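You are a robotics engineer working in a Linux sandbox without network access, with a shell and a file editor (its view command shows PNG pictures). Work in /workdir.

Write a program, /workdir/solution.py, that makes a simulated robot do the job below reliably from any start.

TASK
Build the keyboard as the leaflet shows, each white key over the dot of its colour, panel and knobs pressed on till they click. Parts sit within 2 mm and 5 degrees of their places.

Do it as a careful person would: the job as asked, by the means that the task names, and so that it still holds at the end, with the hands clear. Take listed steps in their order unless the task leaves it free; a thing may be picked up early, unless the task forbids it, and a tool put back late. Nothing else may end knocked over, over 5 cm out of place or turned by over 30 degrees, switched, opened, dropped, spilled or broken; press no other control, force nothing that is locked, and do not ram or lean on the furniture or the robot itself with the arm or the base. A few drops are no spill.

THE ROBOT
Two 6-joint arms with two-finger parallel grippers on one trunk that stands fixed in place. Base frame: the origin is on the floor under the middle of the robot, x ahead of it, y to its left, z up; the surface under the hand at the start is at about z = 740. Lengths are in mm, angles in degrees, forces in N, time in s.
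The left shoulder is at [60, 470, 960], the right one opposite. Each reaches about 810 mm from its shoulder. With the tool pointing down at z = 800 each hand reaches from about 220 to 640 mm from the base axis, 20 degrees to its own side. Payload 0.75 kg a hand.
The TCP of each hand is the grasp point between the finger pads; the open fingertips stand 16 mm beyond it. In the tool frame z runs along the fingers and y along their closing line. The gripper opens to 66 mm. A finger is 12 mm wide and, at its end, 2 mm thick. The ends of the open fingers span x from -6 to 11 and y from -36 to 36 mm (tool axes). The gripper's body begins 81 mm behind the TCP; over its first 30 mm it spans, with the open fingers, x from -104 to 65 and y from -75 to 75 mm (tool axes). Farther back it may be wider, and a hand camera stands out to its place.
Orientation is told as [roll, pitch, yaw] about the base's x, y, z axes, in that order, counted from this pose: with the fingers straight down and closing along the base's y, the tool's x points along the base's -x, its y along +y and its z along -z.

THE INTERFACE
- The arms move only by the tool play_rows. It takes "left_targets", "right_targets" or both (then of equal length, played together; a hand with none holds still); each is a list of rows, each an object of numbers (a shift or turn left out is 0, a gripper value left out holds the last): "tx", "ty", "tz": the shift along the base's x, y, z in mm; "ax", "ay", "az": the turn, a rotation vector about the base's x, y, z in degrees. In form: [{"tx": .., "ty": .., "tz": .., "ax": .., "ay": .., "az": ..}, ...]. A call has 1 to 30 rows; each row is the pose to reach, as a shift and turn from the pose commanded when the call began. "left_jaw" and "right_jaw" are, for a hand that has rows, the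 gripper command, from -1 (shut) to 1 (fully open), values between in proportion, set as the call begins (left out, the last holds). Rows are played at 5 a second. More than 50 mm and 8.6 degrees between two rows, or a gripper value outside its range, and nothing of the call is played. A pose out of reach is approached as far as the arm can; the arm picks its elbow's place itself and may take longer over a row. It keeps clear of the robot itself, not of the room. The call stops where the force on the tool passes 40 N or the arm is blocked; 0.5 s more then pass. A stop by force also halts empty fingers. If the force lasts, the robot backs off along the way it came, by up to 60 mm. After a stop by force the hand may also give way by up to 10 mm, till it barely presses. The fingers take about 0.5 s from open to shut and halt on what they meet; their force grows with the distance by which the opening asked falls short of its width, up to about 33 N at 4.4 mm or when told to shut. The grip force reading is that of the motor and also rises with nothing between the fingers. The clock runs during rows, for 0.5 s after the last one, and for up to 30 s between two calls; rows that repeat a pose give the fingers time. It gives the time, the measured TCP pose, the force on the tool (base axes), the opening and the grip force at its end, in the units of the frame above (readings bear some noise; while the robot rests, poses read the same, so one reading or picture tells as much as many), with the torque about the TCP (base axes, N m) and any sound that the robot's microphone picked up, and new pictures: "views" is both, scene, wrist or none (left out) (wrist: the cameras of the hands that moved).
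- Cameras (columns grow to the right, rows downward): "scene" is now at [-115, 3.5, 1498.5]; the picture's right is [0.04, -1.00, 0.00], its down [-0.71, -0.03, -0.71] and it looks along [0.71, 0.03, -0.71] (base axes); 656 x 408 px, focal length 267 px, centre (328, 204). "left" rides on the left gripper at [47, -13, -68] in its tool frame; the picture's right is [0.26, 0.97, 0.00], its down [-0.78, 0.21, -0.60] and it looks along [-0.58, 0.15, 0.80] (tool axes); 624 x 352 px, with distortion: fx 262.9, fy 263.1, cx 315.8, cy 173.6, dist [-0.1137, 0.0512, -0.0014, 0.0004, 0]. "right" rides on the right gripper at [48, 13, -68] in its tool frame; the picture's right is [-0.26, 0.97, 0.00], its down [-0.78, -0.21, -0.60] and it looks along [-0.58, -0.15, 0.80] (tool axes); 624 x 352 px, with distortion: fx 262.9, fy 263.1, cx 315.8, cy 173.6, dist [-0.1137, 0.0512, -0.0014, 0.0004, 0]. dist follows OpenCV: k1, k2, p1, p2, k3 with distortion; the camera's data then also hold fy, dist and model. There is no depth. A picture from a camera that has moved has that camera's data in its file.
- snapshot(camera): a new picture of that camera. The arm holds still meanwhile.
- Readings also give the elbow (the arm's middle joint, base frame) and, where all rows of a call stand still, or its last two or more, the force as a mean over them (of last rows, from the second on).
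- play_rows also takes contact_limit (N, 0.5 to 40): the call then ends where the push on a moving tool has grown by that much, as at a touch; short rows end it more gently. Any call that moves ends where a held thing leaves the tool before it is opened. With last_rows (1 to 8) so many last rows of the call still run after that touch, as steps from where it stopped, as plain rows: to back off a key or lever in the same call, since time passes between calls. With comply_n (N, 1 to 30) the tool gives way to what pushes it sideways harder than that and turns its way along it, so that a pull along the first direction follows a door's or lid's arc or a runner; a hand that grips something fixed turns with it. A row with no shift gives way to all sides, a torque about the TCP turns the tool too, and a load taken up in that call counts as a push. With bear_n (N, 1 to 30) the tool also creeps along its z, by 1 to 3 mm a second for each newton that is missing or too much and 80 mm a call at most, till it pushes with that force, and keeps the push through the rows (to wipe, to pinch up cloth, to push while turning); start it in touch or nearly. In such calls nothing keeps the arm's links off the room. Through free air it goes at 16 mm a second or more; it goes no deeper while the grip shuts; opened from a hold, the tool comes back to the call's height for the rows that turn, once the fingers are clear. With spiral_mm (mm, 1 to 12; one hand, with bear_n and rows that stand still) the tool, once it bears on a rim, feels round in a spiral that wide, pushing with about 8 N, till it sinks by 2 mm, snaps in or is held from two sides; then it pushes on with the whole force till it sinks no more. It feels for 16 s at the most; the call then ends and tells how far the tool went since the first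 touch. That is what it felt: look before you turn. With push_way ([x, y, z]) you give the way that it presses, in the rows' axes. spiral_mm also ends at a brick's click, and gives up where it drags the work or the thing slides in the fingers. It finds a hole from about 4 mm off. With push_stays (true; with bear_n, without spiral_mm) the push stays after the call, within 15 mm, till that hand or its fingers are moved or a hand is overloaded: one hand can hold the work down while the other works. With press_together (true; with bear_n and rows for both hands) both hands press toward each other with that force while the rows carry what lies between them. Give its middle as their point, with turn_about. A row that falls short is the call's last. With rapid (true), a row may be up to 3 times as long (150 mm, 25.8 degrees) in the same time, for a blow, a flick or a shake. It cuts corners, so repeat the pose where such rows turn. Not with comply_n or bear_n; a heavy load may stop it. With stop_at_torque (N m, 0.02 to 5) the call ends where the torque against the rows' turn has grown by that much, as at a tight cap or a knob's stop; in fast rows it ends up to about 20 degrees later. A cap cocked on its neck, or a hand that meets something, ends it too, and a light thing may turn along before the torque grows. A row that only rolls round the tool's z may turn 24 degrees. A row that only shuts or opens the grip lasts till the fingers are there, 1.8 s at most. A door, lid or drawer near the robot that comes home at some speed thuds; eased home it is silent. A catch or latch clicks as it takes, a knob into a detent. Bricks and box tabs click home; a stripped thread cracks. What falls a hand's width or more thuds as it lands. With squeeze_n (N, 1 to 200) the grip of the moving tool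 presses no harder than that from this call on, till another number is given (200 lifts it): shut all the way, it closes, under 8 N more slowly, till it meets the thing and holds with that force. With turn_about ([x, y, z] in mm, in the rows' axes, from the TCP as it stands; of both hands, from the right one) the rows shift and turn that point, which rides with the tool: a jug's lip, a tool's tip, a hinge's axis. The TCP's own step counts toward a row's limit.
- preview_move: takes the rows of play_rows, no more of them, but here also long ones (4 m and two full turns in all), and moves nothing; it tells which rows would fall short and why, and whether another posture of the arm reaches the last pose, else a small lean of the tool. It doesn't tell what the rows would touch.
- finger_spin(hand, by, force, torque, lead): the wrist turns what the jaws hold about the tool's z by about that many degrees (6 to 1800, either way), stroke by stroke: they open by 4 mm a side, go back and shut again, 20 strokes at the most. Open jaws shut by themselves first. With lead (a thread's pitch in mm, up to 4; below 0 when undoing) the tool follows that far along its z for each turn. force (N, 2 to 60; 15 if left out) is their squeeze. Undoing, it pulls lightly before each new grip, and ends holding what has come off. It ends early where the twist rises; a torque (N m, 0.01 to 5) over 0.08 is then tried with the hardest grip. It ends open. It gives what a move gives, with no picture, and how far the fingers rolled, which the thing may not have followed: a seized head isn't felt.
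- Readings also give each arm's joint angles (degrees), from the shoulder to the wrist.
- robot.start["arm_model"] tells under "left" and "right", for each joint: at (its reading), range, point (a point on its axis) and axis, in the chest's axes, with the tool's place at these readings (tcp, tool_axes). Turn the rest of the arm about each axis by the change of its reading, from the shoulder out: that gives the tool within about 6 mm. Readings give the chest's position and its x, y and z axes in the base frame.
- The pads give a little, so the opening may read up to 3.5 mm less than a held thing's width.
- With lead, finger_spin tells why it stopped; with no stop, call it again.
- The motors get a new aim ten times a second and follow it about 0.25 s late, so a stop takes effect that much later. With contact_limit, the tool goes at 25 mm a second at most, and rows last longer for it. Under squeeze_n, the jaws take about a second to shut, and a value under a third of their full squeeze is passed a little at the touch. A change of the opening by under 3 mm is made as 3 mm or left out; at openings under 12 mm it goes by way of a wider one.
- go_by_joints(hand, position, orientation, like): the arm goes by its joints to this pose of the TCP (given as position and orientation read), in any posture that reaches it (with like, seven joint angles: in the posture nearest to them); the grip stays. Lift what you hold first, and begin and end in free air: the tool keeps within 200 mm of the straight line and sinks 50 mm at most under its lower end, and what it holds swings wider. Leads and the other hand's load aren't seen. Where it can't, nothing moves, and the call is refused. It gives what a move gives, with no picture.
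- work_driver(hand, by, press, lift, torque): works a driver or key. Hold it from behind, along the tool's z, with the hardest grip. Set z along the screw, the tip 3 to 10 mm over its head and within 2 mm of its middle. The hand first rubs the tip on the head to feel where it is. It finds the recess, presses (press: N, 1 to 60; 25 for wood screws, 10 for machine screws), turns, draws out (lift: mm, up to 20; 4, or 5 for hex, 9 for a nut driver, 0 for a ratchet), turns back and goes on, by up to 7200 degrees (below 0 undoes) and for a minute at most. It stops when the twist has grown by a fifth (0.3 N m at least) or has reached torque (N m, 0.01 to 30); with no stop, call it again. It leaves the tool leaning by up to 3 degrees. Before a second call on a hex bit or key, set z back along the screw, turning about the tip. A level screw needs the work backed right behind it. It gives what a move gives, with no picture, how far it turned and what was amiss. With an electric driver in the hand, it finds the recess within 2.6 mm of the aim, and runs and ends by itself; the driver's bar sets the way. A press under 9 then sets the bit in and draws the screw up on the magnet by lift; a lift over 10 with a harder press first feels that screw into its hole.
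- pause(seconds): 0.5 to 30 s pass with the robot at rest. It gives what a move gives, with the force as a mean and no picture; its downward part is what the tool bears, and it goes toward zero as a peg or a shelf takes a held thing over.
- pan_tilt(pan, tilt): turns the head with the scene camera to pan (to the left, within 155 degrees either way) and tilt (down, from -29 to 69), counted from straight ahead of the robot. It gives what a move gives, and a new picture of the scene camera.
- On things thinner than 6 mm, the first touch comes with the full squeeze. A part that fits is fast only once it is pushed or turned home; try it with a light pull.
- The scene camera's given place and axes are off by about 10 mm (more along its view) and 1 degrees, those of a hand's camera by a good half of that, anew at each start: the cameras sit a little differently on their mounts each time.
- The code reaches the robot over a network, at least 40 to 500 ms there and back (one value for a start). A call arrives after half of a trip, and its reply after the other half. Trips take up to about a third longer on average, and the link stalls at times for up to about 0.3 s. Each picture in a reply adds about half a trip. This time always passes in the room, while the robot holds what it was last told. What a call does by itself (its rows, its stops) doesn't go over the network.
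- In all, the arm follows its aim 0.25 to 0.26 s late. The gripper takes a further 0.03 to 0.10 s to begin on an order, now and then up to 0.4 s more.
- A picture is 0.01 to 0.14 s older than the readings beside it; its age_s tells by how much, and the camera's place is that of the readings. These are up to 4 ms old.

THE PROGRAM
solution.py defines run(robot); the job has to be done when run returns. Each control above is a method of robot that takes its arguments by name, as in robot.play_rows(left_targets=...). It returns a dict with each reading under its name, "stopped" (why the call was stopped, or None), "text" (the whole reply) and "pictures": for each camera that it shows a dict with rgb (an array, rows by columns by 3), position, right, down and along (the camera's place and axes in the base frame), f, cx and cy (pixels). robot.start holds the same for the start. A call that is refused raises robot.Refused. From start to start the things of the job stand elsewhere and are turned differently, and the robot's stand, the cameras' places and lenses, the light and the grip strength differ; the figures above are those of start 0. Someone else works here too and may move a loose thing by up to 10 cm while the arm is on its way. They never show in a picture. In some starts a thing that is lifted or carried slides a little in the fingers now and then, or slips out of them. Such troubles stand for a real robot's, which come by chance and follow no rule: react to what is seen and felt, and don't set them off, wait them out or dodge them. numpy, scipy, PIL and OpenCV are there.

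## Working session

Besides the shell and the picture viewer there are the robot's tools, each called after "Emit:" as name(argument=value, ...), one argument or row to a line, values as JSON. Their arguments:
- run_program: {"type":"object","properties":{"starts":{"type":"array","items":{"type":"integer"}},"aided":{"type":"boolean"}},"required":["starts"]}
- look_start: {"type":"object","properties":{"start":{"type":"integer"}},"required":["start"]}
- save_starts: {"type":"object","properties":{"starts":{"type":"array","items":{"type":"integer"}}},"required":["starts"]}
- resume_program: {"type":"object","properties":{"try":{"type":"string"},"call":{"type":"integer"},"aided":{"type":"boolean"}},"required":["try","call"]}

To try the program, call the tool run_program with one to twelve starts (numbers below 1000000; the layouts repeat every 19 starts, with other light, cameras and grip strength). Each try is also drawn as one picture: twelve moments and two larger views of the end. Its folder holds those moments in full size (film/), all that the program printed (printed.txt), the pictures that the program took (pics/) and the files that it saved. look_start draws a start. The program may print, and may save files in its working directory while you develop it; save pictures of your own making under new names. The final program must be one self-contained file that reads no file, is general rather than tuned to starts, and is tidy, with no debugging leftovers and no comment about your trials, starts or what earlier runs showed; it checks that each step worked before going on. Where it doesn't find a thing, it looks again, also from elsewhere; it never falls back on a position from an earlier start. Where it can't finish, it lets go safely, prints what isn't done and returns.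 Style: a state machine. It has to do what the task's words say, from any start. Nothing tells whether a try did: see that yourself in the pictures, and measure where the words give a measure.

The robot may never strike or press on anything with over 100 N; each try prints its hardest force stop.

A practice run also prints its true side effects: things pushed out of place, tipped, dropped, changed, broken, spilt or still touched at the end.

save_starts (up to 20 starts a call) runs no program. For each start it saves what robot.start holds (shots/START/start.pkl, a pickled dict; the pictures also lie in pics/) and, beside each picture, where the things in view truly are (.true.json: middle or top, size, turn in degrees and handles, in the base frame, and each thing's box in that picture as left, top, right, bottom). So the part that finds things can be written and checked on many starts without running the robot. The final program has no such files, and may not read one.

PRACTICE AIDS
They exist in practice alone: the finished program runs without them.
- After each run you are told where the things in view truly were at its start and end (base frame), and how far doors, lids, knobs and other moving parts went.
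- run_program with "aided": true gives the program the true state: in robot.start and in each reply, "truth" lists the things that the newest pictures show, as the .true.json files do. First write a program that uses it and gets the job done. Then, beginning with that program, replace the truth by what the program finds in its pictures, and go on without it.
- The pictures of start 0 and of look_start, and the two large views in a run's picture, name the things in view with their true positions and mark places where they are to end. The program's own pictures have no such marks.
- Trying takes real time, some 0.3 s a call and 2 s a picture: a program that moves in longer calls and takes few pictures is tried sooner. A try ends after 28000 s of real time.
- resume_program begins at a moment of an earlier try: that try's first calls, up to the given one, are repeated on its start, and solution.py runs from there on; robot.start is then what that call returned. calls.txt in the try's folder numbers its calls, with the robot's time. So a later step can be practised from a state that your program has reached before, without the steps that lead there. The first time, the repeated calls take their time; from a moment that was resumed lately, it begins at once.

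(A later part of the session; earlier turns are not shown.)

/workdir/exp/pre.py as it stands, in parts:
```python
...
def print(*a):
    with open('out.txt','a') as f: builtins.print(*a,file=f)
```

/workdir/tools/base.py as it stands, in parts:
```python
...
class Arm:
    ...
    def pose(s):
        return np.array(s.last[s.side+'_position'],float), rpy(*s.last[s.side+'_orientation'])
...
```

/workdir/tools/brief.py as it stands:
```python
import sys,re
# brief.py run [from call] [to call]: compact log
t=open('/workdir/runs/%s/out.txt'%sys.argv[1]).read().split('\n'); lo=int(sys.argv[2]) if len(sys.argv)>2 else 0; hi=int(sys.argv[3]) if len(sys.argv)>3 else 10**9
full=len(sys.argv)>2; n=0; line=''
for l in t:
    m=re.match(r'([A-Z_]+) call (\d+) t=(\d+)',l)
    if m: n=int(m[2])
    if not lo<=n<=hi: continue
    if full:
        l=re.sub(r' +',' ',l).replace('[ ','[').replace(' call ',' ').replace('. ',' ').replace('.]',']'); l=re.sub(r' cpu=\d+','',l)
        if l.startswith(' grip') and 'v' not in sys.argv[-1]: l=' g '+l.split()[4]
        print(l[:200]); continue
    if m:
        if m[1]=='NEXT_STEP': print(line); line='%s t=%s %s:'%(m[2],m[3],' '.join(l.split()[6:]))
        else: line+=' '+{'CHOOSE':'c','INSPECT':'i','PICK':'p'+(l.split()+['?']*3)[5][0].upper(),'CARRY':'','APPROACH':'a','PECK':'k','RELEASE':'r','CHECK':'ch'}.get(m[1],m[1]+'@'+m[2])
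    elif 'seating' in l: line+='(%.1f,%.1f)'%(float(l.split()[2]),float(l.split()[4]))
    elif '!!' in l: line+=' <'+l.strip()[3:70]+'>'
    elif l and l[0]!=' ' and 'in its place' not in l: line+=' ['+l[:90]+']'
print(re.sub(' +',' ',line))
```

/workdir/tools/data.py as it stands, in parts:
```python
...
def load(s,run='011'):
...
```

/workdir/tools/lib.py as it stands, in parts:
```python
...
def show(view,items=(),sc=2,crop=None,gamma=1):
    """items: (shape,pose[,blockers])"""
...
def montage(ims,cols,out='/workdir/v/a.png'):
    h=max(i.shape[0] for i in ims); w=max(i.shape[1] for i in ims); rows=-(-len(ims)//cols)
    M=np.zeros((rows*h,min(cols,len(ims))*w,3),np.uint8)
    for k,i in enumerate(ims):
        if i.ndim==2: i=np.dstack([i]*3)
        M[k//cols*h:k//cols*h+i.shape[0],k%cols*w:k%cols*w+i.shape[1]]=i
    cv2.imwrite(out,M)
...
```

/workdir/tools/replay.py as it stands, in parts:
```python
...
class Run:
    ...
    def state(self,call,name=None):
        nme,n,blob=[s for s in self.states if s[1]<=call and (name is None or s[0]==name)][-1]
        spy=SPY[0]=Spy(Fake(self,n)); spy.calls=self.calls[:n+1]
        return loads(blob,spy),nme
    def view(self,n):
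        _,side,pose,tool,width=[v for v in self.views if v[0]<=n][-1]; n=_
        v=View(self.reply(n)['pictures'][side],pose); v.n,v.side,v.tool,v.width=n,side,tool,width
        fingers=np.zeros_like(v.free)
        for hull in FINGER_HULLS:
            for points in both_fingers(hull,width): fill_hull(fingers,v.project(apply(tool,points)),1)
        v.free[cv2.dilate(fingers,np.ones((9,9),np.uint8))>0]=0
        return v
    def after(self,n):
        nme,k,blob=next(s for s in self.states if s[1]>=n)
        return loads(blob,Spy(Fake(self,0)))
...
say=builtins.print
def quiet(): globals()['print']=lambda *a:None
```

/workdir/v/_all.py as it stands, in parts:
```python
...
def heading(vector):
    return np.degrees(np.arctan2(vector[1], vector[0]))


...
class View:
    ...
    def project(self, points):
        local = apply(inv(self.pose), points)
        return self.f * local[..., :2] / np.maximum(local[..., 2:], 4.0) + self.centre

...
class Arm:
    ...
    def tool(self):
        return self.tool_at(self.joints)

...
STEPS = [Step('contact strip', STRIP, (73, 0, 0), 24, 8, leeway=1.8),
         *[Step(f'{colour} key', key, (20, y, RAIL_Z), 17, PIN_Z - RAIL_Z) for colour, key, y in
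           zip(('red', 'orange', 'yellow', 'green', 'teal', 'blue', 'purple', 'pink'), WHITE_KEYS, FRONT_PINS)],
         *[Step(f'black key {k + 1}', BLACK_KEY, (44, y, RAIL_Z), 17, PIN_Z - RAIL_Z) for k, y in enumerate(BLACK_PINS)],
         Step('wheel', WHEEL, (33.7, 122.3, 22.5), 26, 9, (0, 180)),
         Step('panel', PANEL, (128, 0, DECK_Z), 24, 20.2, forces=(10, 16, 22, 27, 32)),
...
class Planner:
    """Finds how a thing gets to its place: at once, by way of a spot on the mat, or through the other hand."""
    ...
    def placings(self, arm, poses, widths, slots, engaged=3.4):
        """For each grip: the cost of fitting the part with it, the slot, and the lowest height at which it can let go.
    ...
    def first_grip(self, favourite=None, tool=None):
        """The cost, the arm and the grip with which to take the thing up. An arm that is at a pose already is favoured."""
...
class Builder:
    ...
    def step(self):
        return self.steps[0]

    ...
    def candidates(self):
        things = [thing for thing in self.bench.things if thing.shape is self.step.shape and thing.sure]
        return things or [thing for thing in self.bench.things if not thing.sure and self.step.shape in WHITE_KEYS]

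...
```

```bash
cd /workdir/tools && python3 brief.py 034_start1020 488 540 v | cut -c1-330 | head -70; cat ../src/70_planning.py
```

```text
RELEASE 488 t=1566 right wheel
 grip 489 20.4 -> 20.8 0.0
CHECK 490 t=1570 right wheel
 grip 491 66.0 -> 65.6 0.0
 case 491 0.71 [-0.30 0.43 -0.31 0.08 0.15 -0.36]
 seating aside 0.52 rise 0.60 [-0.12 0.50 0.60 1.90 -0.00 0.07]
 seated 491 True 0.41 n20 x1.37
DONE 491 t=1572 right wheel
wheel is in its place
NEXT_STEP 491 t=1572 right panel
CHOOSE 491 t=1572 right panel
 -> left panel [196 274 -1 0 -1 0] cost 42.7 fit inf site [-9.7 0.1 4.2] lean 49 open 66
INSPECT 492 t=1578 left panel
 observe 493 left gone: [] new: []
 measure 493 494 True [0.89 0.87] panel [-1.4 0.5 -0.5 0.2 0.9 0.1] at [194.9 274.4 -2.7 0.1 -0.2 -0.0]
 -> left panel [195 274 -3 0 -0 -0] cost 42.8 fit inf site [-9.7 0.7 4.2] lean 48 open 66
PICK 494 t=1589 left panel
 sink 497 drop 11.0 lag 1.0 miss [0.15 -0.41 0.99] [-0.1 0.1 0.1] q [21 66 47 58 49 96] F [-7.0, 3.1, 3.0]
 grip 498 0.0 -> 53.9 32.7
 held 499 share 0.76 change [-7.2 0.0 -0.4 -0.9 0.5 -0.3]
CARRY 499 t=1601 left panel
STAGE 499 t=1601 left panel
 sink 502 drop 26.0 lag 1.3 miss [-0.68 -1.16 1.30] [-0.2 0.0 0.4] q [48 50 82 80 32 77] F [-5.3, 4.9, 4.9]
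 !! 503 stopped in row 1 (left hand): the force on the tool passed its limit at 40 N (the readings are from after the stop); the commanded pose is now the measured one
stopped: stopped in row 1 (left hand): the force on the tool passed its limit at 40 N (the readings are from after the stop); the commanded pose is now the measured one
BACK_OFF 503 t=1614 left panel
CARRY 504 t=1616 left panel
STAGE 504 t=1616 left panel
 sink 507 drop 26.0 lag 0.4 miss [0.04 -0.33 0.41] [0.1 -0.3 -0.2] q [48 50 82 79 31 78] F [-4.3, 4.1, 2.3]
 grip 508 66.0 -> 65.0 0.1
CHOOSE 509 t=1628 left panel
 -> right panel [-58 110 -10 -0 -0 -0] cost 0.7 fit 0.5 site [-9.7 24.0 4.2] lean 22 open 66
INSPECT 511 t=1636 right panel
 observe 512 right gone: [] new: []
 measure 512 513 True [0.89 0.91] panel [-0.2 -0.5 -0.6 0.1 -0.3 0.1] at [-59.2 108.8 -10.5 -0.0 -0.1 -0.1]
 -> right panel [-59 109 -11 -0 -0 -0] cost 0.7 fit 0.5 site [-9.7 24.0 4.2] lean 22 open 66
PICK 513 t=1646 right panel
 sink 516 drop 11.0 lag -0.7 miss [-0.40 -0.25 -0.68] [0.3 -0.1 -0.3] q [47 41 90 23 38 122] F [-1.1, -1.1, 2.7]
 grip 517 0.0 -> 54.0 32.9
 held 518 share 0.79 change [-0.1 -0.1 -0.0 0.1 0.2 -0.2]
CARRY 518 t=1658 right panel
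APPROACH 518 t=1658 right panel
 held 519 share 0.71 change [0.0 -0.2 0.1 -0.1 -0.1 -0.0]
 case 519 0.73 [1.09 2.40 0.07 -0.01 -0.28 -0.10]
PECK 519 t=1662 right panel
 sink 522 drop 8.3 lag -0.2 miss [-0.21 -0.48 -0.23] [0.1 -0.2 0.1] q [25 52 56 19 67 111] F [2.3, -0.1, 2.0]
 held 522 share 0.75 change [0.0 -0.0 0.0 -0.0 -0.0 -0.0]
 case 522 0.71 [-1.14 -0.30 -0.38 -0.13 -0.40 -0.04]
 seating aside 1.44 rise 15.18 [1.16 -0.69 15.04 -0.05 0.48 -0.07]
 held 523 share 0.77 change [0.0 0.0 -0.2 0.2 -0.0 0.1]
 case 523 0.62 [0.86 -0.17 0.25 0.08 0.45 0.13]
 seating aside 0.98 rise 2.43 [0.61 -0.43 2.33 -0.06 0.08 0.19]
RELEASE 523 t=1671 right panel
 grip 524 61.0 -> 61.0 0.0
PRESS 525 t=1676 right panel
 sink 528 drop 20.2 lag 2.0 miss [0.19 0.99 1.96] [-0.2 0.3 -0.1] q [27 53 56 16 61 128] F [0.7, -0.9, 8.2]
 press 529 10 F [-0.7, -0.8, 8.3] moved [-0.33 -0.30 -0.03] dq [0.00 -0.03 0.04 -0.07 0.08 -0.06] cmd [0.13 1.82 1.15 -0.58 0.15 -0.11]
 press 530 16 F [8.9, 3.4, 14.6] moved [-0.63 -1.13 -0.23] dq [-0.04 -0.22 0.46 -0.08 -0.18 -0.24] cmd [0.17 2.86 1.24 -0.90 0.44 0.07]
 press 531 22 F [3.2, 2.1, 19.0] moved [-0.69 -1.87 -0.76] dq [-0.05 -0.29 0.67 -0.21 -0.33 -0.22] cmd [0.18 3.77 1.53 -1.09 0.63 0.05]
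 !! 532 heard: snap
 press 532 27 F [8.5, 5.4, 23.1] moved [-0.84 -2.10 -1.03] dq [-0.07 -0.43 1.02 -0.13 -0.64 -0.43] cmd [0.20 4.61 1.61 -1.43 0.96 0.26]
 press 533 0 F [-6.2, -3.2, -0.2] moved [-1.08 0.55 -0.17] dq [0.02 0.26 -0.52 0.09 0.74 -0.14] cmd [0.11 -0.26 0.52 -0.09 -0.74 -0.03]
CHECK 534 t=1694 right panel
 grip 535 66.0 -> 66.0 0.1
 case 535 0.70 [-0.32 0.55 0.03 -0.01 0.04 -0.24]
 seating aside 0.67 rise 0.63 [0.48 -0.11 0.55 -0.01 0.38 0.12]
 seated 535 True 0.88 n165 x1.01
DONE 535 t=1697 right panel
panel is in its place
NEXT_STEP 535 t=1697 right knob 1
# ---------------------------------------------------------------- grips and plans

class Step:
    """One part of the leaflet and its place. Heights count from there.

    From `entry` down the part must be in line with its place; at `meet` its holes meet their pins.
    Seen farther aside than `leeway`, it can't be on them. A part that has to click is pressed with the `forces` in turn.
    """

    def __init__(self, name, shape, place, entry, meet, yaws=(0,), forces=(), leeway=2.5):
        self.name, self.shape, self.entry, self.meet, self.forces, self.leeway = name, shape, entry, meet, forces, leeway
        self.slots = np.array([shift(*place) @ turn('z', yaw) for yaw in yaws])


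STEPS = [Step('contact strip', STRIP, (73, 0, 0), 24, 8, leeway=1.8),
         *[Step(f'{colour} key', key, (20, y, RAIL_Z), 17, PIN_Z - RAIL_Z) for colour, key, y in
           zip(('red', 'orange', 'yellow', 'green', 'teal', 'blue', 'purple', 'pink'), WHITE_KEYS, FRONT_PINS)],
         *[Step(f'black key {k + 1}', BLACK_KEY, (44, y, RAIL_Z), 17, PIN_Z - RAIL_Z) for k, y in enumerate(BLACK_PINS)],
         Step('wheel', WHEEL, (33.7, 122.3, 22.5), 26, 9, (0, 180)),
         Step('panel', PANEL, (128, 0, DECK_Z), 24, 20.2, forces=(10, 16, 22, 27, 32)),
         *[Step(f'knob {k + 1}', KNOB, (128, y, 35.5), 13.5, 11.8, range(0, 360, 15), (6, 11, 16, 22, 28)) for k, y in enumerate(SHAFTS)]]

PRESS_POINTS = {PANEL: [(2, 30), (2, -30)]}


def seating(shape, pose):
    """How far a part with this pose in its slot's frame is off sideways, and how high its highest end stands."""
    reach = np.array([[-0.4], [0.4]]) * (shape.high - shape.low) * longest(shape) * (shape not in SPIN_AXIS)
    moves = apply(pose, shape.middle + reach) - shape.middle - reach
    return norm(moves[:, :2]).max(), moves[:, 2].max()


# Stretches that can be pinched: their axes, the places along x, their extent in y and z.
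STRETCHES = {BLACK_KEY: [(SAME, (4, 16, 28, 38), -5.6, 5.6, 0, 26.8), (SAME, (58,), -5.9, 5.9, 0, 15.8)],
             STRIP: [(turn('z', 90), (-70, -45, -22, 0, 22, 45, 70), -6.9, 6.9, 0, 5.9)],
             PANEL: [(turn('z', 90), (-75, -50, -25, 0, 24, 50, 75), -17.3, 36.7, 0, 7.7)],
             KNOB: [(turn('z', yaw), (0,), -9.6, 9.6, 0, 15.6) for yaw in range(0, 180, 15)]
             + [(turn('y', -90) @ turn('x', -90), (7.8,), -9.6, 9.6, -9.6, 9.6)],
             WHEEL: [(SAME, (0,), -6.7, 6.7, -19.8, 19.8)],
             **{key: [(SAME, (-22, -8, 4), -11, 11, 0, 15.7),
                      (SAME, (28, 39, 52, 66, 80), *key.solids[1].corners[[0, 2], 1], 0, 15.7)] for key in WHITE_KEYS}}
# Grips that show the part and its pins to the camera: places, camera sides, least, best and greatest lean.
FITTING = {BLACK_KEY: ((28,), (180,), 12, 30, 42), STRIP: ((-22, 0, 22), (0, 180), -15, 5, 30),
           PANEL: ((-75, -25, 0, 24), (0, 180), -15, 22, 42), KNOB: ((0,), (0, 180), 0, 25, 42),
           WHEEL: ((0,), (0, 180), -30, 22, 42), **{key: ((52,), (180,), 22, 32, 42) for key in WHITE_KEYS}}
LEANS = (-40, -30, -15, 0, 12, 22, 28, 33, 38, 42)
SKEWED = 40.0
# A fallen knob is set down tipped toward upright by the first of these that works, and drops the rest of the way.
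RIGHTING = (72, 64, 56)
GRIP = np.dtype([('pose', float, (4, 4)), ('site', float, (4, 4)), ('width', float), ('opening', float),
                 ('cost', float), ('fitting', float)])
# The greatest turns about the upright and about the part's length, for parts that lie too far off for a square grip.
SKEWS = {STRIP: (25, 28), PANEL: (18, 5), KNOB: (0, 25), WHEEL: (25, 15), **{key: (56, 38) for key in (BLACK_KEY, *WHITE_KEYS)}}
STANDS = {STRIP: Shape([box(-32, 32, y - 5, y + 5, -9, -2) for y in (-60, 60)], step=99),
          PANEL: Shape([box(-44, 24, y - 5, y + 5, -9, -2) for y in (-60, 60)], step=99),
          WHEEL: Shape([box(-16, 16, -15, 15, -22, 5)], step=99)}
PINS = Shape([box(x - 1.7, x + 1.7, y - 1.7, y + 1.7, 0, PIN_Z) for x, ys in
              ((20, FRONT_PINS), (44, BLACK_PINS), (102, REAR_PINS + BLACK_PINS)) for y in ys], step=99)
HAND = hand_points(0)
HAND_SPREADING = hand_points(1) - HAND
HAND_MARGIN = np.clip((8 - HAND[:, 2]) * 0.09, 0, 8)


def hands(tools, widths, which=slice(None)):
    """The points of the hand at many poses and openings."""
    points = HAND[which] + np.reshape(widths, (-1, 1, 1)) * HAND_SPREADING[which]
    return points @ tools[:, :3, :3].transpose(0, 2, 1) + tools[:, None, :3, 3]


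def apart(poses, pose):
    return norm((poses - pose)[:, :3].reshape(-1, 12) * np.tile((50, 50, 50, 1), 3))


def hands_clear(pose, width, grip):
    """Whether a second hand can come to a grip and shut, and the first, which holds at this pose and width, can leave."""
    up = grip['site'][:3, 2]
    pairs = [(pose, width, shift(*back * up) @ grip['pose'], grip['opening']) for back in (0, 12, 30)]
    pairs += [(pose @ shift(z=-back), opening, grip['pose'], grip['width']) for back, opening in ((0, width), (0, width + 12), (20, width + 12))]
    for first, first_width, second, second_width in pairs:
        ones, others = apply(inv(second) @ first, hand_points(first_width)), apply(inv(first) @ second, hand_points(second_width))
        if min(finger_gap(ones, second_width).min(), finger_gap(others, first_width).min()) < 6:
            return False
        if (cKDTree(ones).query(hand_points(second_width))[0] < 4 + 2.5 * HAND_MARGIN).any():
            return False
    return True


def stretch_grips(shape, index, roll, traits=None):
    """Ways to pinch a stretch that lies rolled by some angle: the square ones, or skewed ones with given traits.

    Traits are the place, the camera's side, the lean, the turns about the upright and the stretch, and the depth's loss.
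    A grip's site has its y across the pinch and its z toward the hand.
    """
    axes, places, *extent = STRETCHES[shape][index]
    fit_places, fit_sides, least, best, greatest = FITTING[shape]
    corners = apply(turn('x', -roll), box(0, 1, *extent).corners)
    (_, y0, z0), (_, y1, z1) = corners.min(0), corners.max(0)
    full, skewed = 15.5 if shape is KNOB and z1 - z0 > 19 else min(9.5, z1 - z0 - 0.6), traits is not None
    if not skewed:
        traits = np.array(list(itertools.product(places, (0, 180), LEANS, [0], [0], [0])), float)
    x, side, lean, yaw, tilt, loss = traits.T
    fitting = np.isin(x, fit_places) & np.isin(side, fit_sides) & (least <= lean) & (lean <= greatest) & (roll == 0) & (not skewed)
    depth = np.where(fitting & (shape in WHITE_KEYS), 5.8 if shape is WHITE_KEYS[-1] else 6.5, np.minimum(full - loss, z1 - z0 - 0.6))
    grips = np.zeros(len(x), GRIP)
    site, pose = np.tile(SAME, (2, len(x), 1, 1))
    site[:, 0, 3], site[:, 1, 3], site[:, 2, 3] = x, (y0 + y1) / 2, z1 - depth / 2
    pose[:, :3, :3] = Rotation.from_euler('XZY', np.c_[tilt, yaw + side // 180 * 180, lean + 180], degrees=True).as_matrix()
    pose[:, 2, 3] = 4.85 * np.abs(pose[:, 2, 0]) - depth / 2
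    grips['site'] = axes @ turn('x', roll) @ site
    grips['pose'] = grips['site'] @ pose @ shift(*np.negative(TIP))
    grips['width'] = y1 - y0
    slant = 14 * np.abs(pose[:, 0, 1]) + 6 * np.abs(pose[:, 2, 1])
    grips['opening'] = np.minimum((y1 - y0 + slant) / np.abs(pose[:, 1, 1]) + 13, OPEN)
    off_balance = np.abs(x - apply(inv(axes), shape.middle)[0] + 8 * (shape in WHITE_KEYS) + 4 * (shape is BLACK_KEY)) / 45
    missed = (full - depth + (y1 - y0) / 2 * np.abs(np.tan(np.radians(tilt)))).clip(0)
    risk = missed / 2 + np.abs(yaw) / 9 + (z1 - z0) / (y1 - y0) * (missed / 2 + np.abs(tilt) / 12)
    grips['cost'] = off_balance + np.abs(lean - 12) / 70 + (SKEWED + risk) * skewed
    grips['fitting'] = np.where(fitting, off_balance + np.abs(lean - best) / 30, np.inf)
    return grips


def straddling(shape, grips):
    """Those grips whose open fingers are clear of the part."""
    return grips[[shape.depth(hands(grip['pose'][None], grip['opening'] - 2, HAND[:, 2] > -8)).max() < -0.5 for grip in grips]]


@functools.cache
def square_grips(shape, index, roll):
    return straddling(shape, stretch_grips(shape, index, roll))


def upward(shape, pose):
    """The stretches and their rolls that face up in this pose."""
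    ways = {(index, roll): (pose @ stretch[0] @ turn('x', roll))[2, 2]
            for index, stretch in enumerate(STRETCHES[shape]) for roll in range(0, 360, 180 if shape is KNOB else 90)}
    return [way for way in ways if ways[way] > max(ways.values()) - 0.05]


def grips_from_above(shape, pose):
    return np.concatenate([square_grips(shape, *way) for way in upward(shape, pose)])


class Relief:
    """The heights of all that stands on the table, save one thing, in the case's frame."""

    def __init__(self, bench, but=None):
        self.into = shift(300, 750) @ inv(bench.mat)
        self.heights = np.full((1500, 700), TABLE_LEVEL, np.float32)
        fill_hull(self.heights, MAT.corners[:, :2] + 2 * np.sign(MAT.corners[:, :2]) + (300, 750), MAT_LEVEL)
        loose = [thing for thing in bench.things if thing is not but]
        stands = bench.stands + [(STANDS[thing.shape], thing.pose) for thing in bench.things if thing.on_stand]
        for items, margin in (([(shape, bench.case) for shape in (CASE, PINS, *bench.fitted)], 0),
                              ([(thing.shape, thing.pose) for thing in loose] + stands, 2)):
            layer = np.full_like(self.heights, -99)
            solids = [apply(self.into @ pose, solid.corners) for shape, pose in items for solid in shape.solids]
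            for corners in sorted(solids, key=lambda corners: corners[:, 2].max()):
                fill_hull(layer, corners[:, :2], float(corners[:, 2].max() + margin))
            self.heights = np.maximum(self.heights, cv2.dilate(layer, np.ones((2 * margin + 1,) * 2)))
        self.heights[490:1010, 565:] = np.maximum(self.heights[490:1010, 565:], 1.7 * np.arange(135))

    def room(self, points, floor=-99.0):
        """How far points lie above what is under them."""
        points = apply(self.into, points)
        column, row = (np.clip(np.round(points[..., k]), 0, size).astype(int) for k, size in ((0, 699), (1, 1499)))
        return points[..., 2] - np.maximum(self.heights[row, column], floor)

    def cost(self, arm, tools, widths, floor=-99.0):
        """The strain of each pose; infinite where it is out of reach or the hand touches something as it opens or shuts."""
        costs = arm.strain(tools)
        for width in widths:
            index = np.flatnonzero(np.isfinite(costs))
            for part in np.array_split(index, len(index) // 500 + 1):
                room = self.room(hands(tools[part], np.broadcast_to(width, len(tools))[part]), floor)
                costs[part] += np.where(room.min(1) > 0, 0.25 * (HAND_MARGIN - room).max(1).clip(0), np.inf)
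        return costs


STAGES = np.array([shift(x, y, MAT_LEVEL) @ turn('z', yaw) for x in range(-90, 190, 22)
                   for y in range(-310, 370, 28) for yaw in range(-180, 180, 15)])
LATTICE = np.mgrid[-1:1:9j, -1:1:5j, -1:1:2j].reshape(3, -1).T
RANDOM_TURNS = np.array([frame((0, 0, 0), axes) for axes in Rotation.random(700, random_state=0).as_matrix()])


class Planner:
    """Finds how a thing gets to its place: at once, by way of a spot on the mat, or through the other hand."""

    def __init__(self, arms, bench, step, thing):
        self.arms, self.bench, self.step, self.thing, self.shape = arms, bench, step, thing, thing.shape
        self.relief = Relief(bench, thing)
        self.upright = grips_from_above(self.shape, SAME)
        self.spots = self.favourite = self.tool = None
        self.spare = {}

    def placings(self, arm, poses, widths, slots, engaged=3.4):
        """For each grip: the cost of fitting the part with it, the slot, and the lowest height at which it can let go.

        By then the pins must be in by the depth `engaged`.
        """
        best = np.full((len(poses), 3), np.inf)
        for height in np.arange(1.5, max(self.step.meet - engaged, 2), 0.5):
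            for k, slot in enumerate(slots):
                tools = self.bench.case @ slot @ shift(z=height) @ poses
                costs = self.relief.cost(arm, tools, (widths, np.minimum(widths + 7, OPEN))) + height / 10 + 0.3 * (k > 0)
                better = costs < best[:, 0]
                best[better] = np.c_[costs, np.full((len(poses), 2), (k, height))][better]
            if np.isfinite(best[:, 0]).all() or self.shape is KNOB:
                break
        return best

    def placing(self, arm, slots):
        """The same for the part as the arm holds it."""
        return self.placings(arm, inv(arm.load.held)[None], np.array([arm.load.width]), slots, 2.2)[0]

    def shunned(self, arm, grips):
        """What it costs that grips resemble some which have failed."""
        return sum(1.5 * np.exp(-apart(grips['pose'], pose) / 15) for other, pose in self.bench.failed if other is arm)

    def fitting(self):
        """Each arm with the grips in which it can fit the part, and their costs."""
        found = []
        for arm in self.arms:
            grips = self.upright[np.isfinite(self.upright['fitting'])]
            grips['cost'] = grips['fitting'] + self.placings(arm, grips['pose'], grips['width'], self.step.slots)[:, 0]
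            tools = self.bench.case @ self.step.slots[0] @ grips['pose']
            tight = ~np.isfinite(arm.strain(tools @ turn('y', 2)) + arm.strain(tools @ turn('y', -2)))
            grips['cost'] += self.shunned(arm, grips) + 6 * (tight & (len(self.step.slots) == 1))
            found.append((arm, grips[np.isfinite(grips['cost'])]))
        return found

    def picks(self, arm, grips):
        """Those grips in which the arm can take the thing where it lies, the cheapest first."""
        narrow, shallow = grips[grips['opening'] > grips['width'] + 12.5], grips[(grips['cost'] < SKEWED) & np.isinf(grips['fitting']) & (self.shape is not STRIP)]
        narrow['opening'] -= 5
        narrow['cost'] += 0.7
        shallow['pose'][:, :3, 3] += 3 * shallow['site'][:, :3, 2]
        shallow['cost'] += 1.5
        grips = np.concatenate([grips, narrow, shallow])
        tools = self.thing.pose @ grips['pose']
        grips['cost'] += self.relief.cost(arm, shift(z=0.3) @ tools, (grips['opening'], grips['width'])) + self.shunned(arm, grips)
        if self.favourite is not None:
            grips['cost'] += np.minimum(apart(tools, self.tool) / 40, 1) if arm is self.favourite else 2
        return straddling(self.shape, np.sort(grips[np.isfinite(grips['cost'])], order='cost')[:400])

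    def jam(self, grips):
        """For each grip, the part of the thing that would run into something as the fingers turn it into line."""
        shape, sites, tools = self.shape, self.thing.pose @ grips['site'], self.thing.pose @ grips['pose']
        core = apply(self.thing.pose, shape.middle + LATTICE * ((shape.high - shape.low) / 2 - 4.5).clip(0))
        skews = np.arctan(np.cross(sites[:, :3, 1], tools[:, :3, 1])[:, 2] / (sites[:, :3, 1] * tools[:, :3, 1]).sum(1))
        pivots = sites[:, None, :3, 3]
        turned = pivots + (core - pivots) @ Rotation.from_rotvec(np.outer(skews, DOWNWARD)).as_matrix()
        return ((self.relief.room(turned) < 0) & (self.relief.room(core) > 0)).mean(1)

    def skewed_picks(self, arm):
        """Grips for a thing that is out of reach for square ones, drawn at random and bred."""
        shape, random, found = self.shape, np.random.default_rng(0), [np.zeros(0, GRIP)]
        for index, roll in upward(shape, self.thing.pose):
            places, beyond = STRETCHES[shape][index][1], 4 * (shape not in SPIN_AXIS)
            yaw, tilt = SKEWS[shape]
            low, high = np.array([(places[0] - beyond, 0, -60, -yaw, -tilt, -3), (places[-1] + beyond, 359, 60, yaw, tilt, 5.5)])
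            traits = random.uniform(low, high, (60000, 6))
            for spread in (0.1, 0.06, 0.03, 0.02, 0.01):
                grips = stretch_grips(shape, index, roll, traits)
                costs = grips['cost'] + arm.strain(self.thing.pose @ grips['pose'])
                near = np.flatnonzero(np.isfinite(costs))[:4000]
                if not len(near):
                    break
                grips['cost'][near] += 100 * self.jam(grips[near])
                costs = grips['cost'][near] + self.shunned(arm, grips[near]) + self.relief.cost(
                    arm, self.thing.pose @ grips['pose'][near], (grips['opening'][near] - 5, grips['width'][near]))
                best = near[np.argsort(costs)[:min(np.isfinite(costs).sum(), 25)]]
                young = traits[best].repeat(60, 0) + random.normal(size=(60 * len(best), 6)) * (high - low) * spread * (1, 0, 1, 1, 1, 2)
                traits = np.r_[traits[best], young.clip(low, high)]
                found.append(grips[best])
                if not len(best):
                    break
        return self.picks(arm, np.concatenate(found))

    def free_spots(self, axes):
        """Poses with these axes in which the part lies on the mat, well clear of everything."""
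        rest = resting(self.shape, axes, 0, 0, 0)
        low, high = (f(apply(rest, self.shape.corners), 0) + margin for f, margin in ((np.min, -9), (np.max, 9)))
        outline = np.array([(x, y, 0) for x in np.linspace(low[0], high[0], int((high - low)[0] / 12) + 2)
                            for y in np.linspace(low[1], high[1], int((high - low)[1] / 12) + 2)])
        points = outline @ STAGES[:, :3, :3].transpose(0, 2, 1) + STAGES[:, None, :3, 3]
        on_mat = ((points[..., :2] > (-122, -350)) & (points[..., :2] < (220, 395))).all((1, 2))
        points = apply(self.bench.mat, points[on_mat])
        free = self.relief.room(points).min(1) > -1
        for place in self.bench.odd_places():
            free &= norm(points[..., :2] - place[:2]).min(1) > 30
        return self.bench.mat @ STAGES[on_mat][free] @ rest

    def good_spots(self):
        """Spots from which the upright part can go straight to its place, and the costs of that."""
        if self.spots is None:
            spots = self.free_spots(SAME)[::24 if self.shape is KNOB else 1]
            spots = spots[spots[:, 1, 1] > 0.1] if self.shape is STRIP else spots
            costs = np.full(len(spots), np.inf)
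            for arm, grips in self.fitting:
                for grip in np.sort(grips, order='cost')[::len(grips) // 8 + 1]:
                    costs = np.minimum(costs, grip['cost'] + self.relief.cost(arm, spots @ grip['pose'], [grip['opening'] + 6]))
            slot = apply(self.bench.case, self.step.slots[0, :3, 3])
            costs += norm(spots[:, :3, 3] - slot) / 400
            self.spots = spots[np.isfinite(costs)], costs[np.isfinite(costs)]
        return self.spots

    def staging(self, arm, pose, width, spots, costs):
        """The cost and the spot for laying the part down from this grip."""
        costs = costs + arm.strain(spots @ pose) + np.abs(arm.solve(spots @ pose) - arm.solve(self.thing.pose @ pose)).max(1) / 250
        costs += 5 * (1 + (spots @ pose)[:, 2, 2])
        costs += sum(6 * np.exp(-norm(spots[:, :3, 3] - place) / 70) for place in self.bench.bad_spots)
        order = np.argsort(costs)[:min(np.isfinite(costs).sum(), 60)]
        order = order[np.isfinite(self.relief.cost(arm, shift(z=4) @ spots[order] @ pose, [min(width + 12, OPEN)]))]
        return (costs[order[0]], spots[order[0]]) if len(order) else (np.inf, None)

    def hand_over(self, giver, pose, width):
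        """The cost, the part's pose and the other hand's grip for passing the part on from this grip."""
        taker, best = self.arms[1 - self.arms.index(giver)], (np.inf, None, None)
        grips = self.upright[(self.upright['pose'][:, :3, 2] @ pose[:3, 2] < 0.3) & (self.upright['cost'] < 1.6)]
        grips = grips[[hands_clear(pose, width, grip) for grip in grips]]
        grips['cost'] += self.shunned(taker, grips)
        poses = np.concatenate([shift(x, y, TRAVEL_Z + 55) @ RANDOM_TURNS @ shift(*-self.shape.middle)
                                for x, y in ((330, -60), (330, 60), (400, 0))])

        def comfort(arm, tools):
            return arm.strain(tools, 30) + 2 * np.clip(tools[:, 2, 2] + 0.5, 0, None) + np.where(arm.sign * tools[:, 1, 2] > 0.2, 0, np.inf)

        giving = comfort(giver, poses @ pose)
        poses, giving = poses[np.isfinite(giving)], giving[np.isfinite(giving)]
        for grip in np.sort(grips, order='cost')[:12 * bool(len(poses))]:
            costs = giving + comfort(taker, poses @ grip['pose']) + grip['cost']
            k = np.argmin(costs)
            if costs[k] < best[0] and np.isfinite(self.staging(taker, grip['pose'], grip['width'], *self.any_spots(SAME))[0]):
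                best = costs[k], poses[k], grip
        return best

    def any_spots(self, axes):
        """All free spots, those in the open and near the middle first."""
        key = tuple(np.round(axes, 2).flat)
        if key not in self.spare:
            spots = self.free_spots(axes)[::5]
            around = (spots[:, :3, :3] @ self.shape.middle + spots[:, :3, 3])[:, None] + np.c_[circle(0, 0, 70, 16), np.zeros(16)]
            self.spare[key] = spots, np.abs(spots[:, 1, 3]) / 300 - self.relief.room(around).clip(-20, 0).mean(1) / 5
        return self.spare[key]

    def spots_as_held(self, site, tip=0):
        """Free spots for the part with the side up by which it is held, or tipped from that about the pinch."""
        return self.any_spots(turn('y', -tip) @ inv(frame((0, 0, 0), site[:3, :3])))

    def first_grip(self, favourite=None, tool=None):
        """The cost, the arm and the grip with which to take the thing up. An arm that is at a pose already is favoured."""
        self.favourite, self.tool, level = favourite, tool, self.thing.pose[2, 2] > 0.7
        offers = []
        if level and self.thing.sure:
            offers = [(picks[0]['cost'], arm, picks[0]) for arm, grips in self.fitting for picks in [self.picks(arm, grips)] if len(picks)]
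        direct = min(offers, key=lambda offer: offer[0], default=(np.inf, None, None))
        if direct[0] < 4 + (favourite is not None):
            return direct
        picks = [self.picks(arm, grips_from_above(self.shape, self.thing.pose)) for arm in self.arms]
        ways = [(30, lambda arm, grip: 5 + self.staging(arm, grip['pose'], grip['width'], *self.good_spots())[0])] * int(level)
        if self.shape is not KNOB:
            ways += [(6, lambda arm, grip: 15 + self.hand_over(arm, grip['pose'], grip['width'])[0])]
        elif not level:
            ways += [(30, lambda arm, grip: 10 + self.staging(arm, grip['pose'], grip['width'], *self.spots_as_held(grip['site'], RIGHTING[0]))[0])]
        if not any(map(len, picks)):
            picks, ways = [self.skewed_picks(arm) for arm in self.arms], []
        for count, way in ways + [(1, lambda arm, grip: 25)]:
            offers = [(grip['cost'] + way(arm, grip), arm, grip) for arm, grips in zip(self.arms, picks)
                      for grip in [*grips[:count], *grips[count::len(grips) // count + 1]]]
            best = min([direct, *offers], key=lambda offer: offer[0])
            if np.isfinite(best[0]):
                break
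        return best
```

```bash
cd /workdir/tools && cat > /tmp/w1.py <<'E'
import sys; sys.path.insert(0,'/workdir/tools')
from replay import *
quiet()
for name in ['029_start%d'%s for s in range(171,181)]+['030_start%d'%s for s in (181,182,183,185,186,187,188,189)]+['034_start184']:
    R=Run(name)
    for nme,n,blob in R.states:
        if nme!='choose': continue
        b,_=R.state(n,'choose')
        if b.step.name=='wheel': break
    t=b.candidates()[0]; out=[]
    full=b.step.slots
    for slots in (full,full[[0,0]]):
        b.step.slots=slots
        c,arm,g=Planner(b.arms,b.bench,b.step,t).first_grip()
        k=Planner(b.arms,b.bench,b.step,t).placings(arm,g['pose'][None],np.array([g['width']]),slots)[0]
        out.append('%.1f %s fit %.1f slot %s lean %.0f'%(c,arm.side,g['fitting'],k,np.degrees(np.arccos(-(t.pose@g['pose'])[2,2]))))
    b.step.slots=full
    say(name,int(name.split('start')[1])%19,'%.0f'%heading(t.pose[:3,0]),' | '.join(out))
E
python3 /tmp/w1.py
```

```text
029_start171 0 4 0.4 right fit 0.0 slot [0.45 1.   1.5 ] lean 22 | 1.4 right fit 1.2 slot [0.15 0.   1.5 ] lean 15
029_start172 1 -2 6.7 right fit 0.3 slot [inf inf inf] lean 12 | 6.7 right fit 0.3 slot [inf inf inf] lean 12
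029_start173 2 -2 5.8 right fit 0.3 slot [inf inf inf] lean 12 | 5.8 right fit 0.3 slot [inf inf inf] lean 12
029_start174 3 0 6.0 right fit 0.3 slot [inf inf inf] lean 12 | 6.0 right fit 0.3 slot [inf inf inf] lean 12
029_start175 4 -1 0.5 right fit 0.0 slot [0.46 1.   1.5 ] lean 22 | 1.7 right fit 1.2 slot [0.48 0.   1.5 ] lean 15
029_start176 5 0 0.5 right fit 0.0 slot [0.47 1.   1.5 ] lean 22 | 1.8 right fit 1.2 slot [0.59 0.   1.5 ] lean 15
029_start177 6 6 0.4 right fit 0.0 slot [0.45 1.   1.5 ] lean 22 | 1.4 right fit 1.2 slot [0.15 0.   1.5 ] lean 15
029_start178 7 -1 5.9 right fit 0.3 slot [inf inf inf] lean 12 | 5.9 right fit 0.3 slot [inf inf inf] lean 12
029_start179 8 2 5.8 right fit 0.7 slot [inf inf inf] lean 0 | 5.8 right fit 0.7 slot [inf inf inf] lean 0
029_start180 9 0 6.0 right fit 0.7 slot [inf inf inf] lean 0 | 6.0 right fit 0.7 slot [inf inf inf] lean 0
030_start181 10 0 2.8 right fit 1.7 slot [0.71 0.   1.5 ] lean 30 | 2.8 right fit 1.7 slot [0.71 0.   1.5 ] lean 30
030_start182 11 0 6.0 right fit 0.3 slot [inf inf inf] lean 12 | 6.0 right fit 0.3 slot [inf inf inf] lean 12
030_start183 12 1 5.8 right fit 0.3 slot [inf inf inf] lean 12 | 5.8 right fit 0.3 slot [inf inf inf] lean 12
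030_start185 14 -0 5.8 right fit 0.3 slot [inf inf inf] lean 12 | 5.8 right fit 0.3 slot [inf inf inf] lean 12
030_start186 15 -1 5.9 right fit 0.3 slot [inf inf inf] lean 12 | 5.9 right fit 0.3 slot [inf inf inf] lean 12
030_start187 16 0 6.0 right fit 0.3 slot [inf inf inf] lean 12 | 6.0 right fit 0.3 slot [inf inf inf] lean 12
030_start188 17 0 5.8 right fit 0.3 slot [inf inf inf] lean 12 | 5.8 right fit 0.3 slot [inf inf inf] lean 12
030_start189 18 -0 5.8 right fit 0.7 slot [inf inf inf] lean 0 | 5.8 right fit 0.7 slot [inf inf inf] lean 0
034_start184 13 0 0.6 right fit 0.0 slot [0.45 1.   1.5 ] lean 22 | 1.4 right fit 1.2 slot [0.15 0.   1.5 ] lean 15
```

```bash
cd /workdir/tools && python3 brief.py 034_start1020 470 492 v | cut -c1-200 | grep -E "INSPECT|measure|held|PECK|seating|sink"; python3 brief.py 030_start181 | grep wheel | cut -c1-250;  python3 brief.py 029_start171 | grep wheel | cut -c1-250; python3 - <<'E'
import json
t=json.load(open('/workdir/shots/1000/pics/000_right.true.json'))
t=t if isinstance(t,list) else t.get('things',t)
for x in t:
    if 'wheel' in str(x) or 'knob' in str(x) or 'strip' in str(x): print(x)
E
```

```text
 seating aside 0.62 rise 9.05 [0.63 1.57 4.80 4.57 -4.19 -0.23]
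 seating aside 1.07 rise 6.61 [0.05 0.90 3.96 5.01 -2.64 -0.46]
 seating aside 0.59 rise 0.26 [0.11 0.81 0.26 1.64 0.13 0.14]
INSPECT 474 t=1524 right wheel
 measure 475 476 True [0.55 0.57] wheel [0.1 -0.1 -1.7 1.6 -0.0 0.8] at [105.8 -297.3 10.9 0.1 -0.1 0.1]
 sink 479 drop 11.0 lag -0.6 miss [-0.15 0.04 -0.65] [0.1 -0.1 -0.2] q [-0 58 48 -2 97 3] F [2.6, -1.2, 1.5]
 held 481 share 0.81 change [-0.2 0.1 0.0 0.0 -0.0 -0.2]
 held 483 share 0.51 change [-0.1 -0.2 0.0 -0.0 0.0 0.2]
PECK 483 t=1555 right wheel
 sink 487 drop 21.5 lag -0.5 miss [0.40 0.63 -0.45] [-0.1 -0.0 0.0] q [51 48 66 -22 56 -115] F [0.9, 0.7, 1.8]
 held 487 share 0.38 change [-0.0 -0.1 0.0 0.0 -0.0 0.1]
 seating aside 0.77 rise 4.31 [-0.33 -0.69 4.31 -0.02 -0.04 -0.25]
 seating aside 0.52 rise 0.60 [-0.12 0.50 0.60 1.90 -0.00 0.07]
INSPECT 492 t=1578 left panel
 measure 493 494 True [0.89 0.87] panel [-1.4 0.5 -0.5 0.2 0.9 0.1] at [194.9 274.4 -2.7 0.1 -0.2 -0.0]
438 t=1420 wheel: c i pR  a k(6.2,23.9) k(6.2,24.0) k(7.5,24.0) k(0.5,3.3) r ch(0.7,0.0)(0.4,-0.2) DONE@471
412 t=1153 wheel: c i pR  a k(1.2,4.3) r ch(1.2,0.1) DONE@428
{'name': 'contact strip', 'centre': [630.0, -310.0, 761.0], 'size': [184.0, 14.0, 9.0], 'yaw': -90.0, 'tilt': 0, 'foot_top_z': [757.0, 766.0], 'box': [209, 232, 302, 259]}
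{'name': 'modulation wheel', 'centre': [545.0, -380.0, 771.0], 'size': [28.0, 40.0, 40.0], 'yaw': -90.0, 'tilt': 13, 'foot_top_z': [747.0, 795.0]}
```

```bash
cd /workdir/tools && cat > /tmp/w2.py <<'E'
import sys; sys.path.insert(0,'/workdir/tools')
from replay import *
quiet()
ims=[]
for name,ns in (('034_start1020',(475,476,481,491)),('030_start181',(440,441,449,452))):
    R=Run(name)
    for n in ns:
        v=R.view(n); b=R.after(v.n); a=b.arms[v.side=='right']
        p=(v.tool@a.load.held) if a.load is not None else (b.thing.pose if b.thing is not None and not b.placed else b.bench.case@STEPS[14].slots[0])
        c=v.project(p[:3,3]); v.free[:]=1
        im=show(v,[],sc=2.2,gamma=.55,crop=(c[0]-70,c[1]-70,c[0]+70,c[1]+70)); cv2.putText(im,str(v.n),(5,18),0,.6,(0,255,0),2); ims.append(im)
montage(ims,4)
E
python3 /tmp/w2.py
```

```text
(no output)
```

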